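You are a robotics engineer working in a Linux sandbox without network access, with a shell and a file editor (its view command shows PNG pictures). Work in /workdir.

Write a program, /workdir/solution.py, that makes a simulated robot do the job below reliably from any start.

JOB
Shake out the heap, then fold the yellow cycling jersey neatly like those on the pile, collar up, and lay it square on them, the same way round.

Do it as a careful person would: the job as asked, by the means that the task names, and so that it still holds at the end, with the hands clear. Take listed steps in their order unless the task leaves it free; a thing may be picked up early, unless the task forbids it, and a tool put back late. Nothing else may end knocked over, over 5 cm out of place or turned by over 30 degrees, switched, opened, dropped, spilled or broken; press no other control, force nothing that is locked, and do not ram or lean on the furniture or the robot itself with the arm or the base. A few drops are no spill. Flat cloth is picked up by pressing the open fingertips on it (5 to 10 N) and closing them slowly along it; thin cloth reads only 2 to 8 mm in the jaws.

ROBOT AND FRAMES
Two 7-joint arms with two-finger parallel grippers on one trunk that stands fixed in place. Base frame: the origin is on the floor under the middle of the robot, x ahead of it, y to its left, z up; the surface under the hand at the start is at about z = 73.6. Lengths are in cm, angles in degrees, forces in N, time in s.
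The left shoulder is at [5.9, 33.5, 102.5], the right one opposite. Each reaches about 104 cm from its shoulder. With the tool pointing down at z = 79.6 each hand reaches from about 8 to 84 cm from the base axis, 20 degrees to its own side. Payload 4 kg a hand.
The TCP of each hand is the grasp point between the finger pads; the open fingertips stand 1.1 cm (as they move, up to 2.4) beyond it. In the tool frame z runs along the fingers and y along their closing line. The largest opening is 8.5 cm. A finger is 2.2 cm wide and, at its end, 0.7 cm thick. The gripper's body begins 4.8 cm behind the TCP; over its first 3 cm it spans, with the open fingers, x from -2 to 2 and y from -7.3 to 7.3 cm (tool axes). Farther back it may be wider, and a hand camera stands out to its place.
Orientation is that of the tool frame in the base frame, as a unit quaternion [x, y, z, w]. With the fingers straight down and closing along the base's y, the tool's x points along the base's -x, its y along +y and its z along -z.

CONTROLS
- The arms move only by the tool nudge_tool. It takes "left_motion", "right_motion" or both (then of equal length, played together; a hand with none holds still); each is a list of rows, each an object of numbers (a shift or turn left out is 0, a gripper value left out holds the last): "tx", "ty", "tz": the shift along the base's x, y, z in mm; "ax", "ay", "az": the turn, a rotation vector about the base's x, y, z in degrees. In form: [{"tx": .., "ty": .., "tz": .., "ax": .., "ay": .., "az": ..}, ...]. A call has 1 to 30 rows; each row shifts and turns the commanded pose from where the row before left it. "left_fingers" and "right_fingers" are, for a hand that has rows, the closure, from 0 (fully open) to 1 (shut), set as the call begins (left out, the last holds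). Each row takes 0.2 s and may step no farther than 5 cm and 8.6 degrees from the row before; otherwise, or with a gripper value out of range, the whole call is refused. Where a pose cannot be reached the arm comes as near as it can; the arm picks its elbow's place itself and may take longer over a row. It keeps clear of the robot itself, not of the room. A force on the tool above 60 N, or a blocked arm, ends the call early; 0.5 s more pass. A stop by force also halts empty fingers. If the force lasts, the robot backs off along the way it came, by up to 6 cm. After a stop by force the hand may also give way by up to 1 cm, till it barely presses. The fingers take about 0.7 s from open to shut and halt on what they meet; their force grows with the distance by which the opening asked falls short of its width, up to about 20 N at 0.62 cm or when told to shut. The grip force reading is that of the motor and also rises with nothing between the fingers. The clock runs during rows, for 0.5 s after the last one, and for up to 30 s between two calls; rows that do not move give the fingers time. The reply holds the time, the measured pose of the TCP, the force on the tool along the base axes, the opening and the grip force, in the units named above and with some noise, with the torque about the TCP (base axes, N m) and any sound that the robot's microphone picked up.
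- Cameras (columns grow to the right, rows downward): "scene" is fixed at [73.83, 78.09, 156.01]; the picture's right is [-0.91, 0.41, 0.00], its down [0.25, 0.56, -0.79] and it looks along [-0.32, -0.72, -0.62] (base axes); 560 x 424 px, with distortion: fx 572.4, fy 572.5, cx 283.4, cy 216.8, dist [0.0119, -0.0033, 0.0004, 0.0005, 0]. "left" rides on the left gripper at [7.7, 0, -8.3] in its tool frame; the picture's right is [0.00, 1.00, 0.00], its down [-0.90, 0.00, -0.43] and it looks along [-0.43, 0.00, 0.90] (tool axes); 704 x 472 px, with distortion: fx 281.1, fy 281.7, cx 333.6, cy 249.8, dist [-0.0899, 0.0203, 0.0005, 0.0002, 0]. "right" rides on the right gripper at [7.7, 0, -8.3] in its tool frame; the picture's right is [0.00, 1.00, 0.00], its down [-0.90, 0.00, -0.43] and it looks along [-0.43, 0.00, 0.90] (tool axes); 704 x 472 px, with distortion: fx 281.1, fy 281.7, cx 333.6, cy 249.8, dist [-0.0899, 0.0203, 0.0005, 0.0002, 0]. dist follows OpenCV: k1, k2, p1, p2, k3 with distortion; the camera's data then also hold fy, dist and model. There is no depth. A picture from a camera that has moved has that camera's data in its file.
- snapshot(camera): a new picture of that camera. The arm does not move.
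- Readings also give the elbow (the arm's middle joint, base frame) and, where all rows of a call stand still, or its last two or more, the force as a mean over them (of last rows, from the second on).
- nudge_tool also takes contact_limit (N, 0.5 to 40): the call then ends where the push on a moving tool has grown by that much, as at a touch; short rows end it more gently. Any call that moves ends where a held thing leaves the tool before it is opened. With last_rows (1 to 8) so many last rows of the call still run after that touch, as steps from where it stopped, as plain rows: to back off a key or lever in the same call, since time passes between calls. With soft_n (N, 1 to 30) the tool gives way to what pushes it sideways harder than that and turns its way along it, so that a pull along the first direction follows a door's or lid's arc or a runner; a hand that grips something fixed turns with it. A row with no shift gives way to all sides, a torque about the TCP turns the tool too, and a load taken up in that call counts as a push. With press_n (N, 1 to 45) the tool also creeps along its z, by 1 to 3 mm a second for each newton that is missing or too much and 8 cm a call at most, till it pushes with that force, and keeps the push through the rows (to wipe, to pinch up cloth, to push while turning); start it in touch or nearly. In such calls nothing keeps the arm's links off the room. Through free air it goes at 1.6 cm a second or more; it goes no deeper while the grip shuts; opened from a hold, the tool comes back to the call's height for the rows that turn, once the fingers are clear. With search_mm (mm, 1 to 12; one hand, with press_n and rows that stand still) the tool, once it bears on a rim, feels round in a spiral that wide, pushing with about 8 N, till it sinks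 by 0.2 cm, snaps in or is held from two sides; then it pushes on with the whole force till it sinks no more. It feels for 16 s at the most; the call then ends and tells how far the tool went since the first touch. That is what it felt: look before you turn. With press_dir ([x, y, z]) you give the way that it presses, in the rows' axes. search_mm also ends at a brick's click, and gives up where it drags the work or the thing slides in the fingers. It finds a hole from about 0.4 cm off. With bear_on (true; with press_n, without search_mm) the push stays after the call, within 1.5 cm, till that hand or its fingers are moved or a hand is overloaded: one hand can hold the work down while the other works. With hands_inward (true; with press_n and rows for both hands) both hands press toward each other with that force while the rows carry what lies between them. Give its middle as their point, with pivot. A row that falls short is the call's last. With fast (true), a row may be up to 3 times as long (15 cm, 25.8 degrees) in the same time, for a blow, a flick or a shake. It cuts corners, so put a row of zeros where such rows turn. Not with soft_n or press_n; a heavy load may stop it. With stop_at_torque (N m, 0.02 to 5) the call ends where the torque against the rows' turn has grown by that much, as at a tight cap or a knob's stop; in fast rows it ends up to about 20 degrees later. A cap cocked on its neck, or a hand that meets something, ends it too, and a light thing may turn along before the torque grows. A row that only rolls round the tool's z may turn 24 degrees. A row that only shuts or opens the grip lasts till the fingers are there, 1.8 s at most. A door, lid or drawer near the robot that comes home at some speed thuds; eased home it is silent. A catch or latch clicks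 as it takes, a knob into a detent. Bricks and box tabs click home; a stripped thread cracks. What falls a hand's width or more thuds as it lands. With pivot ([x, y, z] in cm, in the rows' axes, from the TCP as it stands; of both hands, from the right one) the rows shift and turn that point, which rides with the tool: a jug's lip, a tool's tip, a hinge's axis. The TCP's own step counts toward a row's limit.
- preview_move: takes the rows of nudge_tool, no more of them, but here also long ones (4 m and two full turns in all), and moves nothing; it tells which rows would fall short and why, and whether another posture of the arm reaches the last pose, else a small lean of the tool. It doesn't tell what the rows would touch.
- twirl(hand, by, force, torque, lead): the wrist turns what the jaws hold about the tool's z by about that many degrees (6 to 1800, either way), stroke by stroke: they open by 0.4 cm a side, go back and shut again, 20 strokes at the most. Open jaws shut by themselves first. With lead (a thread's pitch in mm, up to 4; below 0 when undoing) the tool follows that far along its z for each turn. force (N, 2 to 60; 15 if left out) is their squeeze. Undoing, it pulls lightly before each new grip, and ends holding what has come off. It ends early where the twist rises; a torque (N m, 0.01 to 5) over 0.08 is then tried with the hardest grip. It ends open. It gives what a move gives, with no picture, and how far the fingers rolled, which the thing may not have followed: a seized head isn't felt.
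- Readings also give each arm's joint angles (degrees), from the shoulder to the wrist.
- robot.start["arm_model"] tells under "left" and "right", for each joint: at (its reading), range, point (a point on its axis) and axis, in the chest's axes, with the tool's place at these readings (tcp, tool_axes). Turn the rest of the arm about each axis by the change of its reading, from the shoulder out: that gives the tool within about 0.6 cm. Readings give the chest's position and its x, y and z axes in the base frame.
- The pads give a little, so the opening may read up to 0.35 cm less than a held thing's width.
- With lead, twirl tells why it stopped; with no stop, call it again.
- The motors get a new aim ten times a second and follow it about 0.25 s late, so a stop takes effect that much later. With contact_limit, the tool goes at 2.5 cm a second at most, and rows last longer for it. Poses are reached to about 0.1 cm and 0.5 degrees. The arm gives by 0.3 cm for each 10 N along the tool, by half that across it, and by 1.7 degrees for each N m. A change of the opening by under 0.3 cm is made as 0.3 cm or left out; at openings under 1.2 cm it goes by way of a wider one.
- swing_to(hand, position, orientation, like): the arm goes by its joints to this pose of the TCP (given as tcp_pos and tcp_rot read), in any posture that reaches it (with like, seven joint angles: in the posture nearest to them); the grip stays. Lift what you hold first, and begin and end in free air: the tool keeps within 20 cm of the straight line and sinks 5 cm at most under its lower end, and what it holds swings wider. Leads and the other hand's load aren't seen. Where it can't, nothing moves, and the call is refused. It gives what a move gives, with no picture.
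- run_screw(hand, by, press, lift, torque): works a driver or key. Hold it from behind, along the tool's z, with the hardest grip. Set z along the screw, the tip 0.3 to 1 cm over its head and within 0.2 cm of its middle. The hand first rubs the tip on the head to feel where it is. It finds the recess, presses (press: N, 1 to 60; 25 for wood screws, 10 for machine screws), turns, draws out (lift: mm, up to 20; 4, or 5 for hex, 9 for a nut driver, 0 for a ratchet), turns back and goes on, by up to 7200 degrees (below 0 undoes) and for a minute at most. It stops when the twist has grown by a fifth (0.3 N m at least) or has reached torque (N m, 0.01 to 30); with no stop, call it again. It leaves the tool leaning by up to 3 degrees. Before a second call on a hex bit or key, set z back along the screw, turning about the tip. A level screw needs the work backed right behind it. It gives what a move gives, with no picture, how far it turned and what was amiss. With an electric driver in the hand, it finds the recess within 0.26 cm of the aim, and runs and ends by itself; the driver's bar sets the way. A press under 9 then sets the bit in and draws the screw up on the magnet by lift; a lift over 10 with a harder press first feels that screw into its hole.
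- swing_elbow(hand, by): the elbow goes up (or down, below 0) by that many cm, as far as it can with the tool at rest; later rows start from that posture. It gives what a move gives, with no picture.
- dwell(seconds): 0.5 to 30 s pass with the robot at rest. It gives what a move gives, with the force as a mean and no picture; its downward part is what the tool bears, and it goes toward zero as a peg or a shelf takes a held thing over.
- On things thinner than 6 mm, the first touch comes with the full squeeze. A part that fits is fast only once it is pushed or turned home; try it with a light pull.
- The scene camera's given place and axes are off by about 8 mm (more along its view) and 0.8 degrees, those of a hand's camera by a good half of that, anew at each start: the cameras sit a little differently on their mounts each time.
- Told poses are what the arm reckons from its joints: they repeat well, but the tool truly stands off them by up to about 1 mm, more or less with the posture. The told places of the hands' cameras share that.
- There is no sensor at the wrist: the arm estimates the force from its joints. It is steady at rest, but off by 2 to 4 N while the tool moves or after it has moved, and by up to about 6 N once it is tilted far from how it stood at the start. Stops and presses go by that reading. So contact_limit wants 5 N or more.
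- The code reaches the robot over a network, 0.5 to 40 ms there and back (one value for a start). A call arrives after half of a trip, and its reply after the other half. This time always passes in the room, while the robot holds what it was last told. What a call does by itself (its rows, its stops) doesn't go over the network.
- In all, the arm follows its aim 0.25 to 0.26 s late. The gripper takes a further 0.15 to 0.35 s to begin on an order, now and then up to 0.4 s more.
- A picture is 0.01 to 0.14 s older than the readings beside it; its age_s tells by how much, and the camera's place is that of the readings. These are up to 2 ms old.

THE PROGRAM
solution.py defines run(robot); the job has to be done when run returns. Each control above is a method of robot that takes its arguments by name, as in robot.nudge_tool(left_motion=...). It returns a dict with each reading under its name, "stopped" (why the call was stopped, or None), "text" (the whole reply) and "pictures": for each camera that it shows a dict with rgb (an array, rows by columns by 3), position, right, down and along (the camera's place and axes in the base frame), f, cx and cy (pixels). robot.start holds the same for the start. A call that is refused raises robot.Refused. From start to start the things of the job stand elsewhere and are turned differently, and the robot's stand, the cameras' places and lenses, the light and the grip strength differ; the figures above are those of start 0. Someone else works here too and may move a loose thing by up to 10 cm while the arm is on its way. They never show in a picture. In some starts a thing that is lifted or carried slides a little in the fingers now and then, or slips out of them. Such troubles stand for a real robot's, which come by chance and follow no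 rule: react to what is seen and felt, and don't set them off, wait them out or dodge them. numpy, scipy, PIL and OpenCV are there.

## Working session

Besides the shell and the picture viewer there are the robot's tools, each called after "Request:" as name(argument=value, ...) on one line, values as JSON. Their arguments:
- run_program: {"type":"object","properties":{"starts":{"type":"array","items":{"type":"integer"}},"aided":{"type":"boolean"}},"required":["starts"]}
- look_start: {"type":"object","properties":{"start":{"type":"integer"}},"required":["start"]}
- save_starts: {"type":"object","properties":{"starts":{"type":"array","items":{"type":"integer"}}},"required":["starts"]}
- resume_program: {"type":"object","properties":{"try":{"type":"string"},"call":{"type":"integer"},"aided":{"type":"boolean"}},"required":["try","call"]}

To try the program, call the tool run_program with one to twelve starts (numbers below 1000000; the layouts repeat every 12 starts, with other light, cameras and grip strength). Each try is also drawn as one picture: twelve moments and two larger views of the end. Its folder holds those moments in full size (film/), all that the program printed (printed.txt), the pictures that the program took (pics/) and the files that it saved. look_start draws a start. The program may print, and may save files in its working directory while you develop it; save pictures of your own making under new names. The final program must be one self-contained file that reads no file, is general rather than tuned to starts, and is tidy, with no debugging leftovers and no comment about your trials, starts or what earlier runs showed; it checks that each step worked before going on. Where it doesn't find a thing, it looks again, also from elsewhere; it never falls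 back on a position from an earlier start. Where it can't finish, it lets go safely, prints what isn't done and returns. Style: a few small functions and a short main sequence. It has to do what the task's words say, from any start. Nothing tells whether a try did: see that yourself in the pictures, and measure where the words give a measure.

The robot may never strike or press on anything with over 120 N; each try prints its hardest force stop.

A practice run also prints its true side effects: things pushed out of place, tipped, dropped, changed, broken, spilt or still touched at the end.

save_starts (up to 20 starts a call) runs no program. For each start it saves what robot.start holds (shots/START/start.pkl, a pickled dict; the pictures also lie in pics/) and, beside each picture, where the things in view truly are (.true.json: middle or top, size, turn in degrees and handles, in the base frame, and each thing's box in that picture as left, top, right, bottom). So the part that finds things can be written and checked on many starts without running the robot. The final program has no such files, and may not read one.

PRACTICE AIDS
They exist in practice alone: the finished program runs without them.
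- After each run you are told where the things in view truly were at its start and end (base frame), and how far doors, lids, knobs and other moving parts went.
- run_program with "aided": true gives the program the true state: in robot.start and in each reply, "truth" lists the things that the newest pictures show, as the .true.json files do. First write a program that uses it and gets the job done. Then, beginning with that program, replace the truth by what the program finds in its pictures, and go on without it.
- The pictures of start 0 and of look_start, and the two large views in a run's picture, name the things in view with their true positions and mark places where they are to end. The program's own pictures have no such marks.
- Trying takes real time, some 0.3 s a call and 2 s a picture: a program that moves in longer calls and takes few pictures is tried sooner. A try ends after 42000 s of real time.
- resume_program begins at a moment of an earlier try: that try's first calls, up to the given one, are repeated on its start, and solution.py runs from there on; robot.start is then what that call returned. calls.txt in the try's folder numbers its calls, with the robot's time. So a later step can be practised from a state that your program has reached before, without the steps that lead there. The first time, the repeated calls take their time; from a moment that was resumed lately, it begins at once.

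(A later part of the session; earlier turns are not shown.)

```bash
cd /workdir/dev; cat p0_head.py p1_see.py p2_shape.py
```

```text
"""Shake out a crumpled yellow jersey, fold it like those on the pile and lay it on them.

Lengths are in cm and angles in degrees, in the robot's base frame.
"""
from contextlib import suppress
from functools import partial
from itertools import combinations, product
from types import SimpleNamespace

import cv2
import numpy as np
from scipy import ndimage
from scipy.optimize import least_squares
from scipy.spatial import cKDTree
from scipy.spatial.distance import cdist
from scipy.spatial.transform import Rotation

HANDS = ("left", "right")
SIDE = {"left": 1.0, "right": -1.0}
UP = np.array([0.0, 0.0, 1.0])

UPPER_ARM, FOREARM, WRIST_TO_TCP = 42.1, 31.4, 31.0
SHOULDER = {hand: np.array([5.9, 33.5 * SIDE[hand], 102.5]) for hand in HANDS}
CAMERA_AT, VIEW_TILT = np.array([7.7, 0.0, -8.3]), 9.0
CAMERA_AXES = np.array([[0.0, 1.0, 0.0], [-0.9, 0.0, -0.43], [-0.43, 0.0, 0.9]])
FULL_OPENING = 8.5
PINCH_FORCE, TAUT_FORCE = 8.0, 4.5
SWING_ROOM, NEAREST_WORK, FARTHEST_WORK = 19.0, 30.5, 84.0
ROUGH_TABLE_HEIGHT, ROUGH_PILE_HEIGHT = 74.0, 3.5
MOST_ATTEMPTS, MOST_SHAKES = 6, 12

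CELL = 0.25
MAP_X, MAP_Y = np.arange(115, 10, -CELL), np.arange(115, -85, -CELL)
MAP = np.stack(np.meshgrid(MAP_X, MAP_Y, indexing="ij"), -1)


class Setback(Exception):
    """A step did not work; the jersey has to be looked at anew."""


class Unfinished(Exception):
    """The job cannot be finished."""


# ---------------------------------------------------------------- plane geometry

def norm(v):
    return np.linalg.norm(v, axis=-1)


def unit(v):
    v = np.asarray(v, float)
    return v / np.maximum(norm(v), 1e-9)[..., None]


def direction(angle):
    return np.stack([np.cos(np.radians(angle)), np.sin(np.radians(angle))], -1)


def bearing(v):
    return np.degrees(np.arctan2(v[..., 1], v[..., 0]))


def wrap(angle, period=360.0):
    return (angle + period / 2) % period - period / 2


class Frame:
    """A place and heading on the table."""

    def __init__(self, origin, angle):
        self.origin, self.angle = np.asarray(origin, float), wrap(float(angle))
        self.axes = direction(np.array([angle, angle + 90.0]))

    def world(self, points):
        return self.origin + np.asarray(points, float) @ self.axes

    def local(self, points):
        return (np.asarray(points, float) - self.origin) @ self.axes.T


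# ---------------------------------------------------------------- pictures to maps

def take_picture(reply, hand):
    """A hand camera's picture with its pose and lens."""
    shot = reply["pictures"][hand]
    return SimpleNamespace(
        hand=hand, rgb=np.asarray(shot["rgb"], np.uint8), position=np.asarray(shot["position"], float),
        axes=np.array([shot["right"], shot["down"], shot["along"]], float),
        focal=np.array([shot["f"], shot.get("fy", shot["f"])]), centre=np.array([shot["cx"], shot["cy"]]),
        dist=shot.get("dist", np.zeros(5)))


def project(picture, points, mount):
    """Pixels of points in space; mount holds the camera's shift and turn from its told pose."""
    local = (points - picture.position) @ picture.axes.T - mount[:3]
    local = local @ Rotation.from_rotvec(mount[3:], degrees=True).as_matrix()
    flat = np.clip(local[..., :2] / np.maximum(local[..., 2:], 1e-3), -3, 3)
    k1, k2, p1, p2, k3 = picture.dist
    r2 = (flat ** 2).sum(-1, keepdims=True)
    gain = 1 + r2 * (k1 + r2 * (k2 + r2 * k3)) + 2 * (flat @ [p2, p1])[..., None]
    return (flat * gain + r2 * [p2, p1]) * picture.focal + picture.centre


def disc(radius):
    return cv2.getStructuringElement(cv2.MORPH_ELLIPSE, (2 * round(radius / CELL) + 1,) * 2)


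def grow(mask, radius):
    """The mask widened by radius, or narrowed if that is negative."""
    change = cv2.dilate if radius > 0 else cv2.erode
    return change(mask.astype(np.uint8), disc(abs(radius))) > 0


def area(mask):
    return mask.sum() * CELL ** 2


def blobs(mask, least):
    """The connected parts of at least that area, largest first."""
    labels, _ = ndimage.label(mask)
    sizes = np.bincount(labels.ravel())[1:] * CELL ** 2
    return [labels == i + 1 for i in np.argsort(-sizes) if sizes[i] >= least]


def outline(mask, spacing=0.5):
    """Evenly spaced points round the mask, counter-clockwise."""
    rings, _ = cv2.findContours(mask.astype(np.uint8), cv2.RETR_EXTERNAL, cv2.CHAIN_APPROX_NONE)
    ring = max(rings, key=len)[:, 0]
    points = ndimage.gaussian_filter1d(MAP[ring[:, 1], ring[:, 0]], 1.2, axis=0, mode="wrap")
    run = np.r_[0, np.cumsum(norm(np.diff(points, axis=0)))]
    return np.column_stack([np.interp(np.arange(0, run[-1], spacing), run, p) for p in points.T])


def top_view(picture, height, mount):
    """The picture as a map of the plane at that height: colours, what is in sight, cloth, print."""
    points = np.dstack([MAP, np.full(MAP.shape[:2], height)])
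    pixels = project(picture, points, mount).astype(np.float32)
    rgb = cv2.remap(picture.rgb, pixels, None, cv2.INTER_LINEAR, borderMode=cv2.BORDER_REPLICATE)
    rays = (points - picture.position) @ picture.axes.T @ CAMERA_AXES
    at_jaws = CAMERA_AT + rays * ((CAMERA_AT[0] - 1.1) / np.maximum(-rays[..., :1], 1e-6))
    hidden = (at_jaws[..., 2] < 2.3) & ((abs(at_jaws[..., 1]) > 3.0) | (at_jaws[..., 2] < -2.6))
    seen = ((pixels > 1) & (pixels < np.array(picture.rgb.shape[1::-1]) - 2)).all(-1) & ~hidden
    rgb = cv2.GaussianBlur(rgb.astype(np.float32), (0, 0), 0.7) + 1
    cloth, ink, table = find_yellow(rgb, seen)
    return SimpleNamespace(rgb=rgb, seen=seen, cloth=cloth, ink=ink, table=table)


def spread_over(values, mask, width):
    """The values inside the mask, smoothed and continued over the whole map."""
    weighted = np.dstack([values * mask[..., None], mask]).astype(np.float32)
    small = cv2.resize(weighted, None, fx=CELL, fy=CELL, interpolation=cv2.INTER_AREA)
    small = sum(cv2.GaussianBlur(small, (0, 0), width * 3 ** i) * 0.02 ** i for i in range(3))
    return cv2.resize(small[..., :-1] / (small[..., -1:] + 1e-12), mask.shape[::-1])


def solid(mask):
    """The mask without gaps, holes and specks."""
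    mask = sum(blobs(mask, 3), np.zeros_like(mask))
    mask = ndimage.binary_fill_holes(grow(grow(mask, 0.5), -0.5))
    return sum(blobs(grow(grow(mask, -0.5), 0.5), 12), np.zeros_like(mask))


def brightest_yellow(rgb, seen):
    """The strongly yellow parts, cut at the level that gives them the sharpest rim."""
    red, green, blue = np.moveaxis(rgb, -1, 0)
    score = np.maximum(green - blue, 0) ** 2 / np.maximum(red, green)
    slope, inner = ndimage.gaussian_gradient_magnitude(score, 1.0), grow(seen, -1)
    masks = [solid(seen & (score > level)) for level in np.percentile(score[seen], 99.5) * np.arange(0.3, 0.85, 0.05)]
    rims = [mask & inner & ~grow(mask, -CELL) for mask in masks]
    sharp = np.array([slope[rim].sum() / (rim.sum() + 1) for rim in rims])
    return masks[np.argmax(sharp >= 0.9 * sharp.max())]


def find_yellow(rgb, seen):
    """Masks of the cloth, of the grey print on it and of the table round it."""
    red, green, blue = np.moveaxis(rgb, -1, 0)
    colour = np.dstack([1 - blue / green, green / red, np.log(green)])
    sure = cloth = brightest_yellow(rgb, seen)
    ink = table = np.zeros_like(seen)
    for _ in range(2):
        clear = seen & ~grow(cloth, 1.5)
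        around = clear & (ndimage.distance_transform_edt(~cloth) * CELL < 8)
        if not grow(cloth, -1).any() or not around.any():
            break
        table = clear & (abs(colour - np.median(colour[around], 0)) < [0.2, 0.1, 0.8]).all(-1)
        change = colour - spread_over(colour, table, 3)
        table &= (abs(change) < [0.1, 0.06, 0.6]).all(-1)
        change = colour - spread_over(colour, table, 3)
        usual = np.median(colour[cloth], 0)
        ink = seen & grow(grow(cloth, 2), -3) & (colour[..., 0] < 0.7 * usual[0]) & (colour[..., 2] < usual[2] - 0.1)
        inside, outside = change[grow(cloth & ~ink, -0.5)], change[around & table]
        gap = inside.mean(0) - outside.mean(0)
        weights = np.linalg.solve(np.cov(inside.T) + np.cov(outside.T) + np.diag([2e-4, 4e-4, 2e-2]), gap)
        likeness = (change - outside.mean(0)) @ weights / (gap @ weights)
        glare = (change[..., 2] > max(0.3, 0.7 * gap[2])) & (change[..., 0] > -0.05) & (green - blue > 50)
        cloth = solid(seen & grow(sure, 6) & ((likeness > 0.5) | ink | glare))
        cloth = ndimage.binary_propagation(cloth & sure, mask=cloth)
    return cloth, ink & cloth, table


# ---------------------------------------------------------------- shapes on the map

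def prints(ink):
    """The patches that a print covers."""
    return blobs(ndimage.binary_fill_holes(grow(ink, 0.75)), 50)


def find_print(ink, mask):
    """The middle of the print on that cloth, whole or not, or None."""
    return next((MAP[patch].mean(0) for patch in prints(ink & grow(mask, -0.5))), None)


def find_emblem(view, near=None):
    """The middle of the round print if all of it is in sight, else None."""
    best = None
    for patch in prints(view.ink):
        ring = outline(grow(grow(patch, -3), 3) if grow(patch, -3).any() else patch)
        middle = ring.mean(0)
        radii = norm(ring - middle)
        if radii.std() < 0.06 * radii.mean() and view.seen[grow(patch, 0.5)].all():
            if near is None or norm(middle - near) < (12 if best is None else norm(best - near)):
                best = middle
    return best


def fit_rectangle(mask, angle=None):
    """Frame and size of the rectangle along the middles of the mask's sides, its x nearest to angle."""
    ring = outline(mask, CELL)
    middle, _, turn = cv2.minAreaRect(ring.astype(np.float32))
    frame = Frame(middle, turn if angle is None else angle + wrap(turn - angle, 90))
    size = np.ptp(frame.local(ring), axis=0)
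    for _ in range(3):
        points, places, slopes, weights = frame.local(ring), np.zeros((2, 2)), [], []
        for axis, end in product((0, 1), (0, 1)):
            side = points[((points[:, axis] > 0) == end) & (abs(points[:, 1 - axis]) < 0.4 * size[1 - axis])]
            if len(side) < 4:
                return frame, size
            places[axis, end] = np.median(side[:, axis])
            slopes.append(np.polyfit(side[:, 1 - axis], side[:, axis], 1)[0] * (2 * axis - 1))
            weights.append(size[1 - axis] ** 3)
        size = places[:, 1] - places[:, 0]
        frame = Frame(frame.world(places.mean(1)), frame.angle + np.degrees(np.average(slopes, weights=weights)))
    return frame, size


def box_mask(frame, size, margin=0.0):
    return (abs(frame.local(MAP)) < np.asarray(size) / 2 + margin).all(-1)


def find_tips(mask, radius, bluntest=160):
    """The outline's corners: place, the way into the cloth and index on the outline."""
    ring, cells = outline(mask), MAP[::2, ::2][mask[::2, ::2]]
    near = cKDTree(cells).query_ball_point(ring, radius)
    angles = np.array([len(n) for n in near]) * (2 * CELL) ** 2 / (np.pi * radius ** 2) * 360
    angles = ndimage.gaussian_filter1d(angles, 1.0, mode="wrap")
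    peaks = np.flatnonzero((angles == ndimage.minimum_filter1d(angles, 17, mode="wrap")) & (angles < bluntest))
    return [SimpleNamespace(at=ring[i], inward=unit(cells[near[i]].mean(0) - ring[i]), index=i) for i in peaks]


def find_limb(mask, allowed):
    """The end of the largest part that sticks out of a heap, if possible in the allowed area, as a tip."""
    depth = ndimage.distance_transform_edt(mask) * CELL
    core = depth > 0.75 * depth.max()
    beyond = ndimage.distance_transform_edt(~core) * CELL - 0.75 * depth.max()
    limb = max(blobs(mask & allowed & (beyond > 0), 0) or [mask], key=lambda part: beyond[part].sum())
    middle = MAP[limb].mean(0)
    inward = unit(MAP[core][norm(MAP[core] - middle).argmin()] - middle)
    return SimpleNamespace(at=middle + inward * ((MAP[limb] - middle) @ inward).min(), inward=inward)


def find_hem(mask, width):
    """The straight end between two parallel sides, as a frame whose x points out of the cloth, or None."""
    ring, best, least = outline(mask), None, 1.0
    for a, b in product(find_tips(mask, 4, bluntest=168), repeat=2):
        span, count = norm(b.at - a.at), (b.index - a.index) % len(ring)
        if abs(span - width) > 0.17 * width or count > len(ring) - 60:
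            continue
        frame = Frame((a.at + b.at) / 2, bearing(b.at - a.at) - 90)
        points = frame.local(np.roll(ring, -a.index, 0))
        left, right = points[count:count + 30, 1], points[:-31:-1, 1]
        flaw = max(abs(points[:count, 0]).max() / 2.5, abs(left - right - span - 1.5).max() / 6, abs(left + right).max() / 12)
        if flaw < least:
            best, least = frame, flaw
    return best


def rim(ring, axis, side, across):
    """The outline's last coordinate along an axis toward one side, where the other coordinate is `across`."""
    off = abs(ring[:, 1 - axis] - across)
    return side * (side * ring[off < off.min() + 0.75, axis]).max()


def find_neck(ring):
    """The middle between the collar's two points, on an outline that has them toward -x."""
    top = ring[ring[:, 0] < ring[:, 0].min() + 3]
    halves = top[top[:, 1] >= top[:, 1].mean()], top[top[:, 1] <= top[:, 1].mean()]
    return np.mean([half[half[:, 0].argmin()] for half in halves], 0)


def measure_body(mask, angle, creased=()):
    """The jersey's frame (on the hem, x away from the neck), its outline in that frame and its length.

    The axis runs from the neck along the sides that are creased already, or else through the middle of the hem.
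    """
    ring, body = outline(mask), Frame([0, 0], angle)
    for _ in range(3):
        neck = Frame(body.world(find_neck(body.local(ring))), body.angle)
        points = neck.local(ring)
        length = max(rim(points, 0, 1, 0), 1)
        places = np.linspace(0.15, 0.93, 16) * length
        sides = {side: np.array([rim(points, 1, side, place) for place in places]) for side in (1, -1)}
        slopes = [np.polyfit(places, sides[side], 1)[0] for side in creased] or ((sides[1] + sides[-1]) / 2 / places)[-6:]
        angle = neck.angle + np.degrees(np.arctan(np.mean(slopes)))
        body = Frame(neck.origin + length * direction(angle), angle)
    return body, body.local(ring), length


def find_near_edge(views):
    """The table's edge next to the robot, as a frame whose x points across the table."""
    points = []
    for view in views:
        top = grow(grow(view.table | grow(view.cloth, 2), -1.5), 1.5)
        points.append(MAP[top & np.roll(grow(view.seen, -0.5) & ~top, -1, 0)])
    points, angles, steps = np.vstack(points), np.arange(-30, 30, 0.5), np.arange(10, 60, 0.25)
    votes = np.array([np.histogram(points @ direction(angle), steps)[0] for angle in angles], float)
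    i, j = np.unravel_index(ndimage.gaussian_filter1d(votes, 2).argmax(), votes.shape)
    return Frame(steps[j] * direction(angles[i]), angles[i])


def calibrate(pictures, emblem):
    """Both cameras' mount errors and the emblem's place in space, from many pictures of it."""
    mounts = {hand: np.zeros(6) for hand in HANDS}
    for _ in range(2):
        sightings = []
        for picture in pictures:
            middle = find_emblem(top_view(picture, emblem[2], mounts[picture.hand]), emblem[:2])
            if middle is not None:
                sightings.append((picture, project(picture, np.r_[middle, emblem[2]], mounts[picture.hand])))

        def errors(x):
            mount = dict(zip(HANDS, x[:12].reshape(2, 6)))
            misses = [(project(picture, x[12:], mount[picture.hand]) - pixel) / 0.5 for picture, pixel in sightings]
            return np.concatenate([x[:12] / 0.35, (x[12:] - emblem) / 5, *misses])

        fit = least_squares(errors, np.r_[np.zeros(12), emblem], loss="soft_l1", f_scale=3)
        mounts, emblem = dict(zip(HANDS, fit.x[:12].reshape(2, 6))), fit.x[12:]
    return mounts, emblem, len(sightings) >= 5 and abs(fit.fun).max() < 6
```

```bash
cd /workdir/dev; cat p3_arms.py p4_scene.py p5_carry.py
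```

```text
# ---------------------------------------------------------------- arms

def tool(yaw, tilt=(0.0, 0.0)):
    """The hand pointing down with its camera toward yaw, then tilted to point along tilt (degrees in x, y)."""
    tilt = np.asarray(tilt, float)
    tip = Rotation.from_rotvec(np.stack([tilt[..., 1], -tilt[..., 0], 0 * tilt[..., 0]], -1), degrees=True)
    return tip * Rotation.from_rotvec(np.multiply.outer(yaw, UP), degrees=True) * Rotation.from_quat([1, 0, 0, 0])


def heading(hand, point):
    return bearing(np.asarray(point)[..., :2] - SHOULDER[hand][:2])


def fingertip(opening):
    """How far the fingertips stand beyond the TCP."""
    return 2.4 + 5.7 * (np.cos(np.arcsin(opening / 11.4 - 0.105)) - 0.9945)


def posture(hand, position, rotation):
    """Elbow-up joint angles for tool poses, points along the arm, and the wrist's place from the shoulder."""
    position = np.atleast_2d(position)
    wrist = position - rotation.apply([0, 0, WRIST_TO_TCP])
    out = wrist - SHOULDER[hand]
    span, swing = np.clip(norm(out), 20, UPPER_ARM + FOREARM - 0.1), bearing(out)
    bend = np.degrees(np.arccos((span ** 2 - UPPER_ARM ** 2 - FOREARM ** 2) / (2 * UPPER_ARM * FOREARM)))
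    rise = np.arccos((span ** 2 + UPPER_ARM ** 2 - FOREARM ** 2) / (2 * UPPER_ARM * span))
    dip = np.degrees(np.arctan2(norm(out[:, :2]), out[:, 2]) - rise)
    elbow = SHOULDER[hand] + Rotation.from_euler("ZY", np.c_[swing, dip], degrees=True).apply(UPPER_ARM * UP)
    forearm = Rotation.from_euler("ZY", np.c_[swing, dip + bend], degrees=True)
    roll, pitch, twist = (forearm.inv() * rotation * Rotation.from_quat([0, 0, 1, 0])).as_euler("ZYZ", degrees=True).T
    joints = np.c_[-SIDE[hand] * swing, dip, 0 * dip, bend, SIDE[hand] * roll, pitch, SIDE[hand] * twist]
    links = ((position, wrist), (wrist, elbow), (elbow, SHOULDER[hand]))
    body = [a + (b - a) * share for a, b in links for share in (0.25, 0.5, 0.75, 1.0)]
    body += [position + rotation.apply(part) for part in ([5.5, 0, -8.5], [4, 0, -17])]
    return joints, np.stack(body, 1), out


def strain(joints, out):
    """How far postures lie beyond what the arm does with ease."""
    def over(value, limit):
        return np.maximum(value - limit, 0)
    return (6 * over(norm(out), 68) + 40 * over(norm(out), 71.5) + 5 * over(33, norm(out)) + 40 * over(27, norm(out))
            + 4 * over(17, norm(out[:, :2])) + 4 * over(joints[:, 5], 110) + 4 * over(abs(joints[:, 6]), 155))


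def choose_poses(options):
    """From each hand's (positions, rotations, costs), the cheapest poses that keep the arms apart."""
    costs, bodies, picks = [], [], []
    for hand in HANDS:
        positions, rotations, cost = options.get(hand, (*parked()[hand], 0.0))
        joints, body, out = posture(hand, positions, rotations)
        cost = cost + strain(joints, out)
        keep = np.argsort(cost)[:70]
        costs.append(cost[keep])
        bodies.append(body[keep].astype(np.float32))
        picks.append(keep)
    gaps = cdist(*(body.reshape(-1, 3) for body in bodies)).reshape(bodies[0].shape[:2] + bodies[1].shape[:2])
    total = costs[0][:, None] + costs[1] + 20 * np.maximum(13 - gaps.min((1, 3)), 0)
    best = np.unravel_index(total.argmin(), total.shape)
    return {hand: keep[i] for hand, keep, i in zip(HANDS, picks, best) if hand in options}, total.min()


def shifted(station, shift):
    return {hand: (position + shift, rotation) for hand, (position, rotation) in station.items()}


def gap(station):
    """How near the two arms come to each other."""
    return cdist(*(posture(hand, *station[hand])[1][0] for hand in HANDS)).min()


def parted(station):
    """The station with each hand moved to its own side till the arms have room to swing."""
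    for shift in range(0, 20, 2):
        apart = {hand: (position + [0, shift * SIDE[hand], 0], rotation) for hand, (position, rotation) in station.items()}
        if gap(apart) > SWING_ROOM:
            break
    return apart


def raised(sideways, lean, ahead=40.0):
    """A station high over the table."""
    return {hand: (np.array([ahead, sideways * SIDE[hand], 130.0]), tool(0, (lean, 0))) for hand in HANDS}


def parked():
    return raised(56, 12, 32)


def row(shift=(0, 0, 0), turn=(0, 0, 0)):
    return dict(zip(("tx", "ty", "tz", "ax", "ay", "az"), np.r_[10.0 * np.asarray(shift), turn].tolist()))


class Arms:
    """Both arms; a station is a dict that gives some hands a pose (position, rotation)."""

    def __init__(self, robot):
        self.robot, self.state = robot, dict(robot.start)
        self.aim = {hand: self.pose(hand) for hand in HANDS}

    def call(self, control, **arguments):
        reply = getattr(self.robot, control)(**arguments)
        self.state.update(reply)
        return reply

    def pose(self, hand):
        return np.array(self.state[hand + "_tcp_pos"], float), Rotation.from_quat(self.state[hand + "_tcp_rot"])

    def is_shut(self, hand):
        return self.state[hand + "_gripper_width"] < 2.0

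    def holds(self, hand, least=0.1):
        return self.is_shut(hand) and self.state[hand + "_gripper_width"] > least

    def picture(self, hand):
        self.call("snapshot", camera=hand)
        return take_picture(self.state, hand)

    def follow(self, stations, step=4.8, opening=None, **options):
        """Go through the stations in straight lines; returns why the move was stopped, if it was."""
        rows = {hand: [] for hand in stations[0]}
        for station in stations:
            legs = {hand: (position - self.aim[hand][0], (rotation * self.aim[hand][1].inv()).as_rotvec(degrees=True))
                    for hand, (position, rotation) in station.items()}
            count = int(max(1, *(np.ceil(max(norm(shift) / step, norm(turn) / 8)) for shift, turn in legs.values())))
            for hand, (shift, turn) in legs.items():
                rows[hand] += [row(shift / count, turn / count)] * count
            self.aim.update(station)
        if opening is not None:
            options.update({hand + "_fingers": float(1 - opening / FULL_OPENING) for hand in rows})
        stopped = None
        while any(rows.values()) and not stopped:
            motions = {hand + "_motion": part[:30] for hand, part in rows.items()}
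            stopped = self.call("nudge_tool", **motions, **options)["stopped"]
            rows = {hand: part[30:] for hand, part in rows.items()}
        aim_lost = stopped or "press_n" in options
        if not aim_lost and not all(self.is_at(hand, *self.aim[hand]) for hand in rows):
            self.call("dwell", seconds=1.5)
        for hand in rows:
            if aim_lost or not self.is_at(hand, *self.aim[hand]):
                self.aim[hand] = self.pose(hand)
        return stopped

    def shifted(self, hands, shift=(0, 0, 0)):
        return shifted({hand: self.aim[hand] for hand in hands}, shift)

    def is_at(self, hand, position, rotation):
        at, turned = self.pose(hand)
        return norm(at - position) < 1 and np.degrees((turned * rotation.inv()).magnitude()) < 4

    def swing(self, hand, position, rotation):
        """Swing one empty hand to a pose with its elbow up; tells whether it got there."""
        try:
            if not self.is_at(hand, position, rotation):
                self.call("swing_to", hand=hand, position=position.tolist(), orientation=rotation.as_quat().tolist(),
                          like=posture(hand, position, rotation)[0][0].tolist())
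                self.aim[hand] = self.pose(hand)
        except self.robot.Refused:
            return False
        return self.is_at(hand, position, rotation)

    def travel(self, station):
        """Bring empty hands as near to a station in free air as leaves them room; a hand with no place in it is parked."""
        station = parted({**parked(), **station})
        if gap(self.aim) < SWING_ROOM:
            self.follow([parted(self.aim)])
        room = {hand: gap({**self.aim, hand: station[hand]}) for hand in HANDS}
        order = sorted(HANDS, key=room.get, reverse=True)
        if room[order[0]] < 16 or not all(self.swing(hand, *station[hand]) for hand in order):
            for goal, hand in product((parked(), station), order[::-1]):
                self.swing(hand, *goal[hand])
        if not all(self.is_at(hand, *station[hand]) for hand in HANDS) and self.follow([station]):
            raise Setback("the hands could not get to their places")


# ---------------------------------------------------------------- looking round

def eye_pose(hand, target, height, short, turn=0.0):
    """A pose whose camera sees the target past the fingers, from that far above and about `short` before it."""
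    way, ranges = heading(hand, target), np.arange(30.0, 90.0)
    pitches = np.degrees(np.arctan2(norm(target[:2] - SHOULDER[hand][:2]) - ranges, height))
    rotations = tool(way + turn, VIEW_TILT * direction(way + turn) + np.outer(pitches, direction(way)))
    cameras = np.c_[SHOULDER[hand][:2] + np.outer(ranges, direction(way)), np.full(len(ranges), target[2] + height)]
    positions = cameras - rotations.apply(CAMERA_AT)
    joints, _, out = posture(hand, positions, rotations)
    best = np.argmin(abs(ranges + short - norm(target[:2] - SHOULDER[hand][:2])) + strain(joints, out))
    return positions[best], rotations[best]


class Scene:
    """What is known of the table and the pile, and the means to look at the jersey."""

    def __init__(self, arms):
        self.arms = arms
        self.mounts = {hand: np.zeros(6) for hand in HANDS}
        self.height = ROUGH_TABLE_HEIGHT
        self.edge = self.bare = self.side = None
        self.pile = self.size = self.emblem = self.jersey_at = None

    def view(self, picture, above):
        return top_view(picture, self.height + above, self.mounts[picture.hand])

    def survey(self):
        """Find the table, the pile and the heap, feel the table's height and measure the pile."""
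        pictures = [take_picture(self.arms.state, hand) for hand in HANDS]
        for sideways, lean in ((32, 12), (14, 30), (48, 25)):
            self.arms.travel(raised(sideways, lean))
            pictures += [self.arms.picture(hand) for hand in HANDS]
            if self.find_things(pictures):
                break
        else:
            raise Unfinished("the heap and the pile were not both found")
        self.feel_table()
        for higher in (0, 4, 8):
            if self.calibrate_on_pile(higher):
                break
        if not self.measure_pile():
            raise Unfinished("the pile could not be measured")

    def find_things(self, pictures):
        """Tell the pile, the heap and the bare table apart; returns whether all are in the pictures."""
        tops = [self.view(picture, ROUGH_PILE_HEIGHT) for picture in pictures[-2:]]
        things = [grow(core, 3.5) for core in blobs(grow(agreed(tops), -3.5), 12)]
        emblems = [middle for middle in map(find_emblem, tops) if middle is not None]
        piles = [thing for thing in things if any(norm(MAP[thing] - middle).min() < 1 for middle in emblems)]
        if len(things) < 2 or not piles:
            return False
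        pile = max(piles, key=lambda thing: area(thing) / np.prod(cv2.minAreaRect(np.float32(outline(thing)))[1]))
        heap = next(thing for thing in things if thing is not pile)
        self.pile, self.size = fit_rectangle(pile)
        self.emblem = np.r_[min(emblems, key=lambda middle: norm(middle - self.pile.origin)), self.height]
        self.jersey_at = MAP[heap].mean(0)
        level = [self.view(picture, 0) for picture in pictures]
        self.edge = find_near_edge(level)
        self.side = np.sign((self.jersey_at - self.pile.origin) @ self.edge.axes[1])
        votes = sum(view.table * 1.0 - (view.seen & ~view.table & ~grow(view.cloth, 4)) for view in level)
        free = ((votes > 0) | grow(heap | pile, 6)) & (self.edge.local(MAP)[..., 0] > 0)
        self.bare = ~sum(blobs(grow(grow(~free, -0.25), 0.25), 6), grow(heap | pile, 4))
        return grow(self.bare, -9).any()

    def feel_table(self):
        spots = MAP[grow(self.bare, -9)]
        hand = HANDS[int(self.jersey_at[1] < self.pile.origin[1])]
        spot = spots[np.argmin(norm(spots - self.jersey_at) + 2 * abs(norm(spots - SHOULDER[hand][:2]) - 50))]
        rotation = tool(heading(hand, spot))
        self.arms.travel({hand: (np.r_[spot, self.height + 18], rotation)})
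        self.arms.follow([{hand: (np.r_[spot, self.height + 5], rotation)}], opening=FULL_OPENING)
        self.arms.follow([{hand: (np.r_[spot, self.height - 3], rotation)}], contact_limit=6)
        self.arms.follow([self.arms.shifted([hand])] * 3, press_n=7)
        self.height = self.arms.pose(hand)[0][2] - fingertip(FULL_OPENING)
        self.arms.follow([self.arms.shifted([hand], 18 * UP)])

    def calibrate_on_pile(self, higher):
        """Look at the pile's emblem from several sides, which shows its height and how the cameras are mounted."""
        pictures, target = [], np.r_[self.pile.origin, self.height]
        for hand in sorted(HANDS, key=lambda hand: -norm(target - SHOULDER[hand])):
            for height, short, turn in ((56, 28, 0), (42, 20, -65), (42, 20, 65), (42, 0, 0)):
                self.arms.travel({hand: eye_pose(hand, target, height + higher, short, turn)})
                pictures.append(self.arms.picture(hand))
        self.emblem[2] = self.height + ROUGH_PILE_HEIGHT
        mounts, emblem, agrees = calibrate(pictures, self.emblem)
        if agrees:
            self.mounts, self.emblem = mounts, emblem
        return agrees

    def view_pile(self, above, higher=0):
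        """The pile from straight above, mapped at that height over its top, and the cloth that is of one piece with it."""
        target = np.r_[self.pile.origin, self.height]
        hand = min(HANDS, key=lambda hand: norm(target - SHOULDER[hand]))
        self.arms.travel({hand: eye_pose(hand, target, 42 + higher, 0)})
        view = self.view(self.arms.picture(hand), self.emblem[2] - self.height + above)
        return view, ndimage.binary_propagation(view.cloth & box_mask(self.pile, self.size, -5), mask=view.cloth)

    def measure_pile(self):
        """Find the pile's size and frame, x toward the collar; tells whether its top was in sight."""
        for higher in (0, 7, 14):
            view, pile = self.view_pile(-1, higher)
            middle = find_emblem(view, self.emblem[:2])
            if middle is not None and pile.any():
                self.emblem[:2], pile = middle, pile & box_mask(self.pile, self.size, 3.5)
                self.pile, self.size = fit_rectangle(pile, bearing(MAP[pile].mean(0) - middle))
                return True
        return False

    def track_pile(self, pictures):
        """Follow the pile by its emblem, in case someone has moved it."""
        picture = min(pictures, key=lambda picture: norm(picture.position[:2] - self.emblem[:2]))
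        middle = find_emblem(self.view(picture, self.emblem[2] - self.height), self.emblem[:2])
        if middle is not None and norm(middle - self.emblem[:2]) > 4:
            self.pile = Frame(self.pile.origin + middle - self.emblem[:2], self.pile.angle)
            self.emblem[:2] = middle

    def look(self, above=0.7):
        """The jersey on the table as both hand cameras see it, mapped at that height."""
        for attempt in range(4):
            self.arms.follow([self.arms.shifted(HANDS)], opening=FULL_OPENING)
            self.arms.travel({hand: eye_pose(hand, np.r_[self.jersey_at, self.height], 58, 28) for hand in HANDS})
            pictures = [self.arms.picture(hand) for hand in HANDS]
            self.track_pile(pictures)
            sight = self.find_jersey(pictures, above)
            if sight is None:
                self.jersey_at = self.edge.world([30, 25 * (attempt - 1)])
                continue
            self.jersey_at = MAP[sight.mask].mean(0)
            if sight.whole or attempt > 1:
                return sight
        raise Setback("the jersey is not to be seen on the table")

    def find_jersey(self, pictures, above):
        views = [self.view(picture, above) for picture in pictures]
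        elsewhere = ~box_mask(self.pile, self.size, 2) & (self.edge.local(MAP)[..., 0] > -4)
        parts = blobs(grow(grow(agreed(views) & elsewhere, -0.75), 0.75), 100)
        if not parts:
            return None
        seen, cloth, ink = np.any([(view.seen, view.cloth, view.ink) for view in views], 0)
        return SimpleNamespace(mask=parts[0], bulk=cloth, whole=seen[grow(parts[0], 1)].all(), emblem=find_print(ink, parts[0]))

    def is_clear(self, points):
        """Whether fingers can be set down there: on the table and away from the pile."""
        return (self.edge.local(points)[..., 0] > 1) & (abs(self.pile.local(points)) > self.size / 2 + 3.8).any(-1)


def agreed(views):
    """Where all the views that see a place find cloth."""
    return np.any([view.cloth for view in views], 0) & np.all([view.cloth | ~view.seen for view in views], 0)


# ---------------------------------------------------------------- pinching and carrying cloth

TILTS = np.array([tilt for tilt in product(np.arange(-72.0, 73, 6), repeat=2) if np.hypot(*tilt) <= 75])


def grip(at, closing, path, slack=1.5, dip=0.0, hinge=(0.0, 0.0)):
    """A pinch at a place on the table, the jaws closing along a bearing, and the way to carry it.

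    The path lists (place of the fingertips, turn of the cloth so far, wished tilt of the hand).
    Each degree that the jaws close off the bearing costs `slack`; `dip` lowers the finger that closes
    along it; and the hand keeps the lean that it has along the direction `hinge`.
    """
    return SimpleNamespace(at=np.asarray(at, float), closing=closing, path=path, slack=slack, dip=dip, hinge=np.array(hinge))


def pinch_options(hand, hold, opening):
    """Poses that put both open fingertips on the cloth, with their costs; their yaws; the fingers' edge that touches."""
    off, flip, lean = np.array(list(product(np.arange(-90, 90, 10), (0, 180), np.arange(-20, 56, 5)))).T
    yaw = hold.closing + 90 + off + flip
    dip = tool(0, hold.dip * direction(hold.closing + off)) * tool(0).inv()
    rotations = dip * tool(yaw, lean[:, None] * direction(yaw))
    touching = np.c_[-np.clip(lean / 20, -1.1, 1.1), 0 * lean, fingertip(opening) + 0 * lean]
    positions = hold.at - rotations.apply(touching) + (opening / 2 + 0.7) * np.sin(np.radians(hold.dip)) * UP
    twist = wrap(yaw - heading(hand, hold.at))
    twists = np.array([twist + turn - heading(hand, place) + heading(hand, hold.at) for place, turn, _ in hold.path])
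    twist = np.maximum(abs(twists).max(0), abs(twist))
    camera_under = np.maximum(-(direction(yaw) * hold.path[-1][2]).sum(-1), 0)
    cost = hold.slack * abs(off) + abs(lean) + 0.05 * twist + 3 * np.maximum(twist - 135, 0) + 0.3 * camera_under
    return (positions, rotations, cost), yaw, touching[:, 0]


def plan_for(holds, opening):
    """The stations that carry out each hand's grip, the pinch first, and what they cost."""
    options, yaws, edges = {}, {}, {}
    for hand, hold in holds.items():
        options[hand], yaws[hand], edges[hand] = pinch_options(hand, hold, opening)
    pinches, cost = choose_poses(options)
    stations, worst = [{hand: (options[hand][0][i], options[hand][1][i]) for hand, i in pinches.items()}], 0.0
    for stops in zip(*(hold.path for hold in holds.values())):
        for hand, (place, turn, wish) in zip(holds, stops):
            wish = wish + holds[hand].hinge * np.degrees(holds[hand].hinge @ stations[0][hand][1].apply(UP)[:2])
            rotations = tool(yaws[hand][pinches[hand]] + turn, TILTS)
            positions = place - rotations.apply([edges[hand][pinches[hand]], 0, fingertip(0)])
            low = holds[hand].at[2] + 5.5 - (positions + rotations.apply(CAMERA_AT))[:, 2]
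            options[hand] = positions, rotations, 0.5 * norm(TILTS - wish) + 30 * np.maximum(low, 0)
        picks, step_cost = choose_poses(options)
        stations.append({hand: (options[hand][0][i], options[hand][1][i]) for hand, i in picks.items()})
        worst = max(worst, step_cost)
    return SimpleNamespace(stations=stations, cost=cost + worst, hands=list(holds), holds=holds, opening=opening)


def plan(grips, opening=4.5):
    """The easiest way to share the grips between the hands."""
    return min((plan_for(dict(zip(hands, grips)), opening) for hands in (HANDS, HANDS[::-1])), key=lambda way: way.cost)


def check_hold(arms, hands, stopped=None):
    if stopped or not all(arms.holds(hand) for hand in hands):
        raise Setback(stopped or "the jaws are empty")


def has_moved(scene, sight, hand, at):
    """Whether the hovering hand sees the jersey elsewhere than it lay."""
    view = scene.view(scene.arms.picture(hand), 0.7)
    gone = view.table & grow(sight.mask, -1.5)
    come = view.cloth & ~grow(sight.bulk, 3) & (norm(MAP - at[:2]) < 9) & ~box_mask(scene.pile, scene.size, 3)
    return area(gone | come) > 15


def pinch(scene, way, sight, hover=12.0, thickness=0.6, least=0.1):
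    """Press the open fingertips on the cloth and close them; tells whether all the hands hold it."""
    arms, start, press = scene.arms, way.stations[0], {"press_n": PINCH_FORCE, "press_dir": [0, 0, -1]}
    arms.travel(shifted(start, hover * UP))
    if sight and any(has_moved(scene, sight, hand, hold.at) for hand, hold in way.holds.items()):
        return False
    stopped = arms.follow([shifted(start, (thickness + height) * UP) for height in (6, 4, 2, 0.8, 0)], opening=way.opening)
    for _ in range(3):
        stopped = stopped or arms.follow([arms.shifted(way.hands)] * 4, **press)
        if all(arms.state[hand + "_ft_force"][2] > 0.7 * PINCH_FORCE for hand in way.hands):
            break
    stopped = stopped or arms.follow([arms.shifted(way.hands)], opening=0, **press)
    if not stopped and all(arms.holds(hand, least) for hand in way.hands):
        return True
    let_go(arms, way.hands)
    return False


def carry(arms, stations, **options):
    check_hold(arms, stations[0], arms.follow(stations, **options))


def pull_taut(arms, hand):
    """Draw one hand away from the other till the cloth pulls, and ease off; returns the hand's shift."""
    start = arms.aim[hand][0]
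    away = SIDE[hand] * unit(arms.aim["left"][0] - arms.aim["right"][0])
    arms.follow([arms.shifted([hand], 10 * away)], contact_limit=TAUT_FORCE)
    carry(arms, [{**arms.shifted(HANDS), **arms.shifted([hand], -2 * away)}])
    return arms.aim[hand][0] - start


def shake(arms, hands):
    """Jerk the hanging cloth down and up so that its folds fall out."""
    carry(arms, [arms.shifted(hands, -5 * UP), arms.shifted(hands)] * 3, step=15, fast=True)


def let_go(arms, hands, opening=4.5):
    """Open the jaws and draw the hands off the cloth."""
    arms.follow([arms.shifted(hands)], opening=opening)
    clear = {hand: (arms.aim[hand][0] - arms.aim[hand][1].apply(4 * UP), arms.aim[hand][1]) for hand in hands}
    arms.follow([clear, shifted(clear, 9 * UP)])


def stroke_over(arms, way, opening=2.5):
    """Open the jaws and stroke the edge that stood in them over, the lower fingertips no deeper than they were."""
    level = {hand: (position + (opening / 2 + 0.7) * abs(rotation.apply([0, 1, 0])[2]) * UP, rotation)
             for hand, (position, rotation) in arms.aim.items()}
    arms.follow([arms.shifted(HANDS)], opening=opening)
    arms.follow([level, shifted(level, np.r_[way, 0])], step=2)
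```

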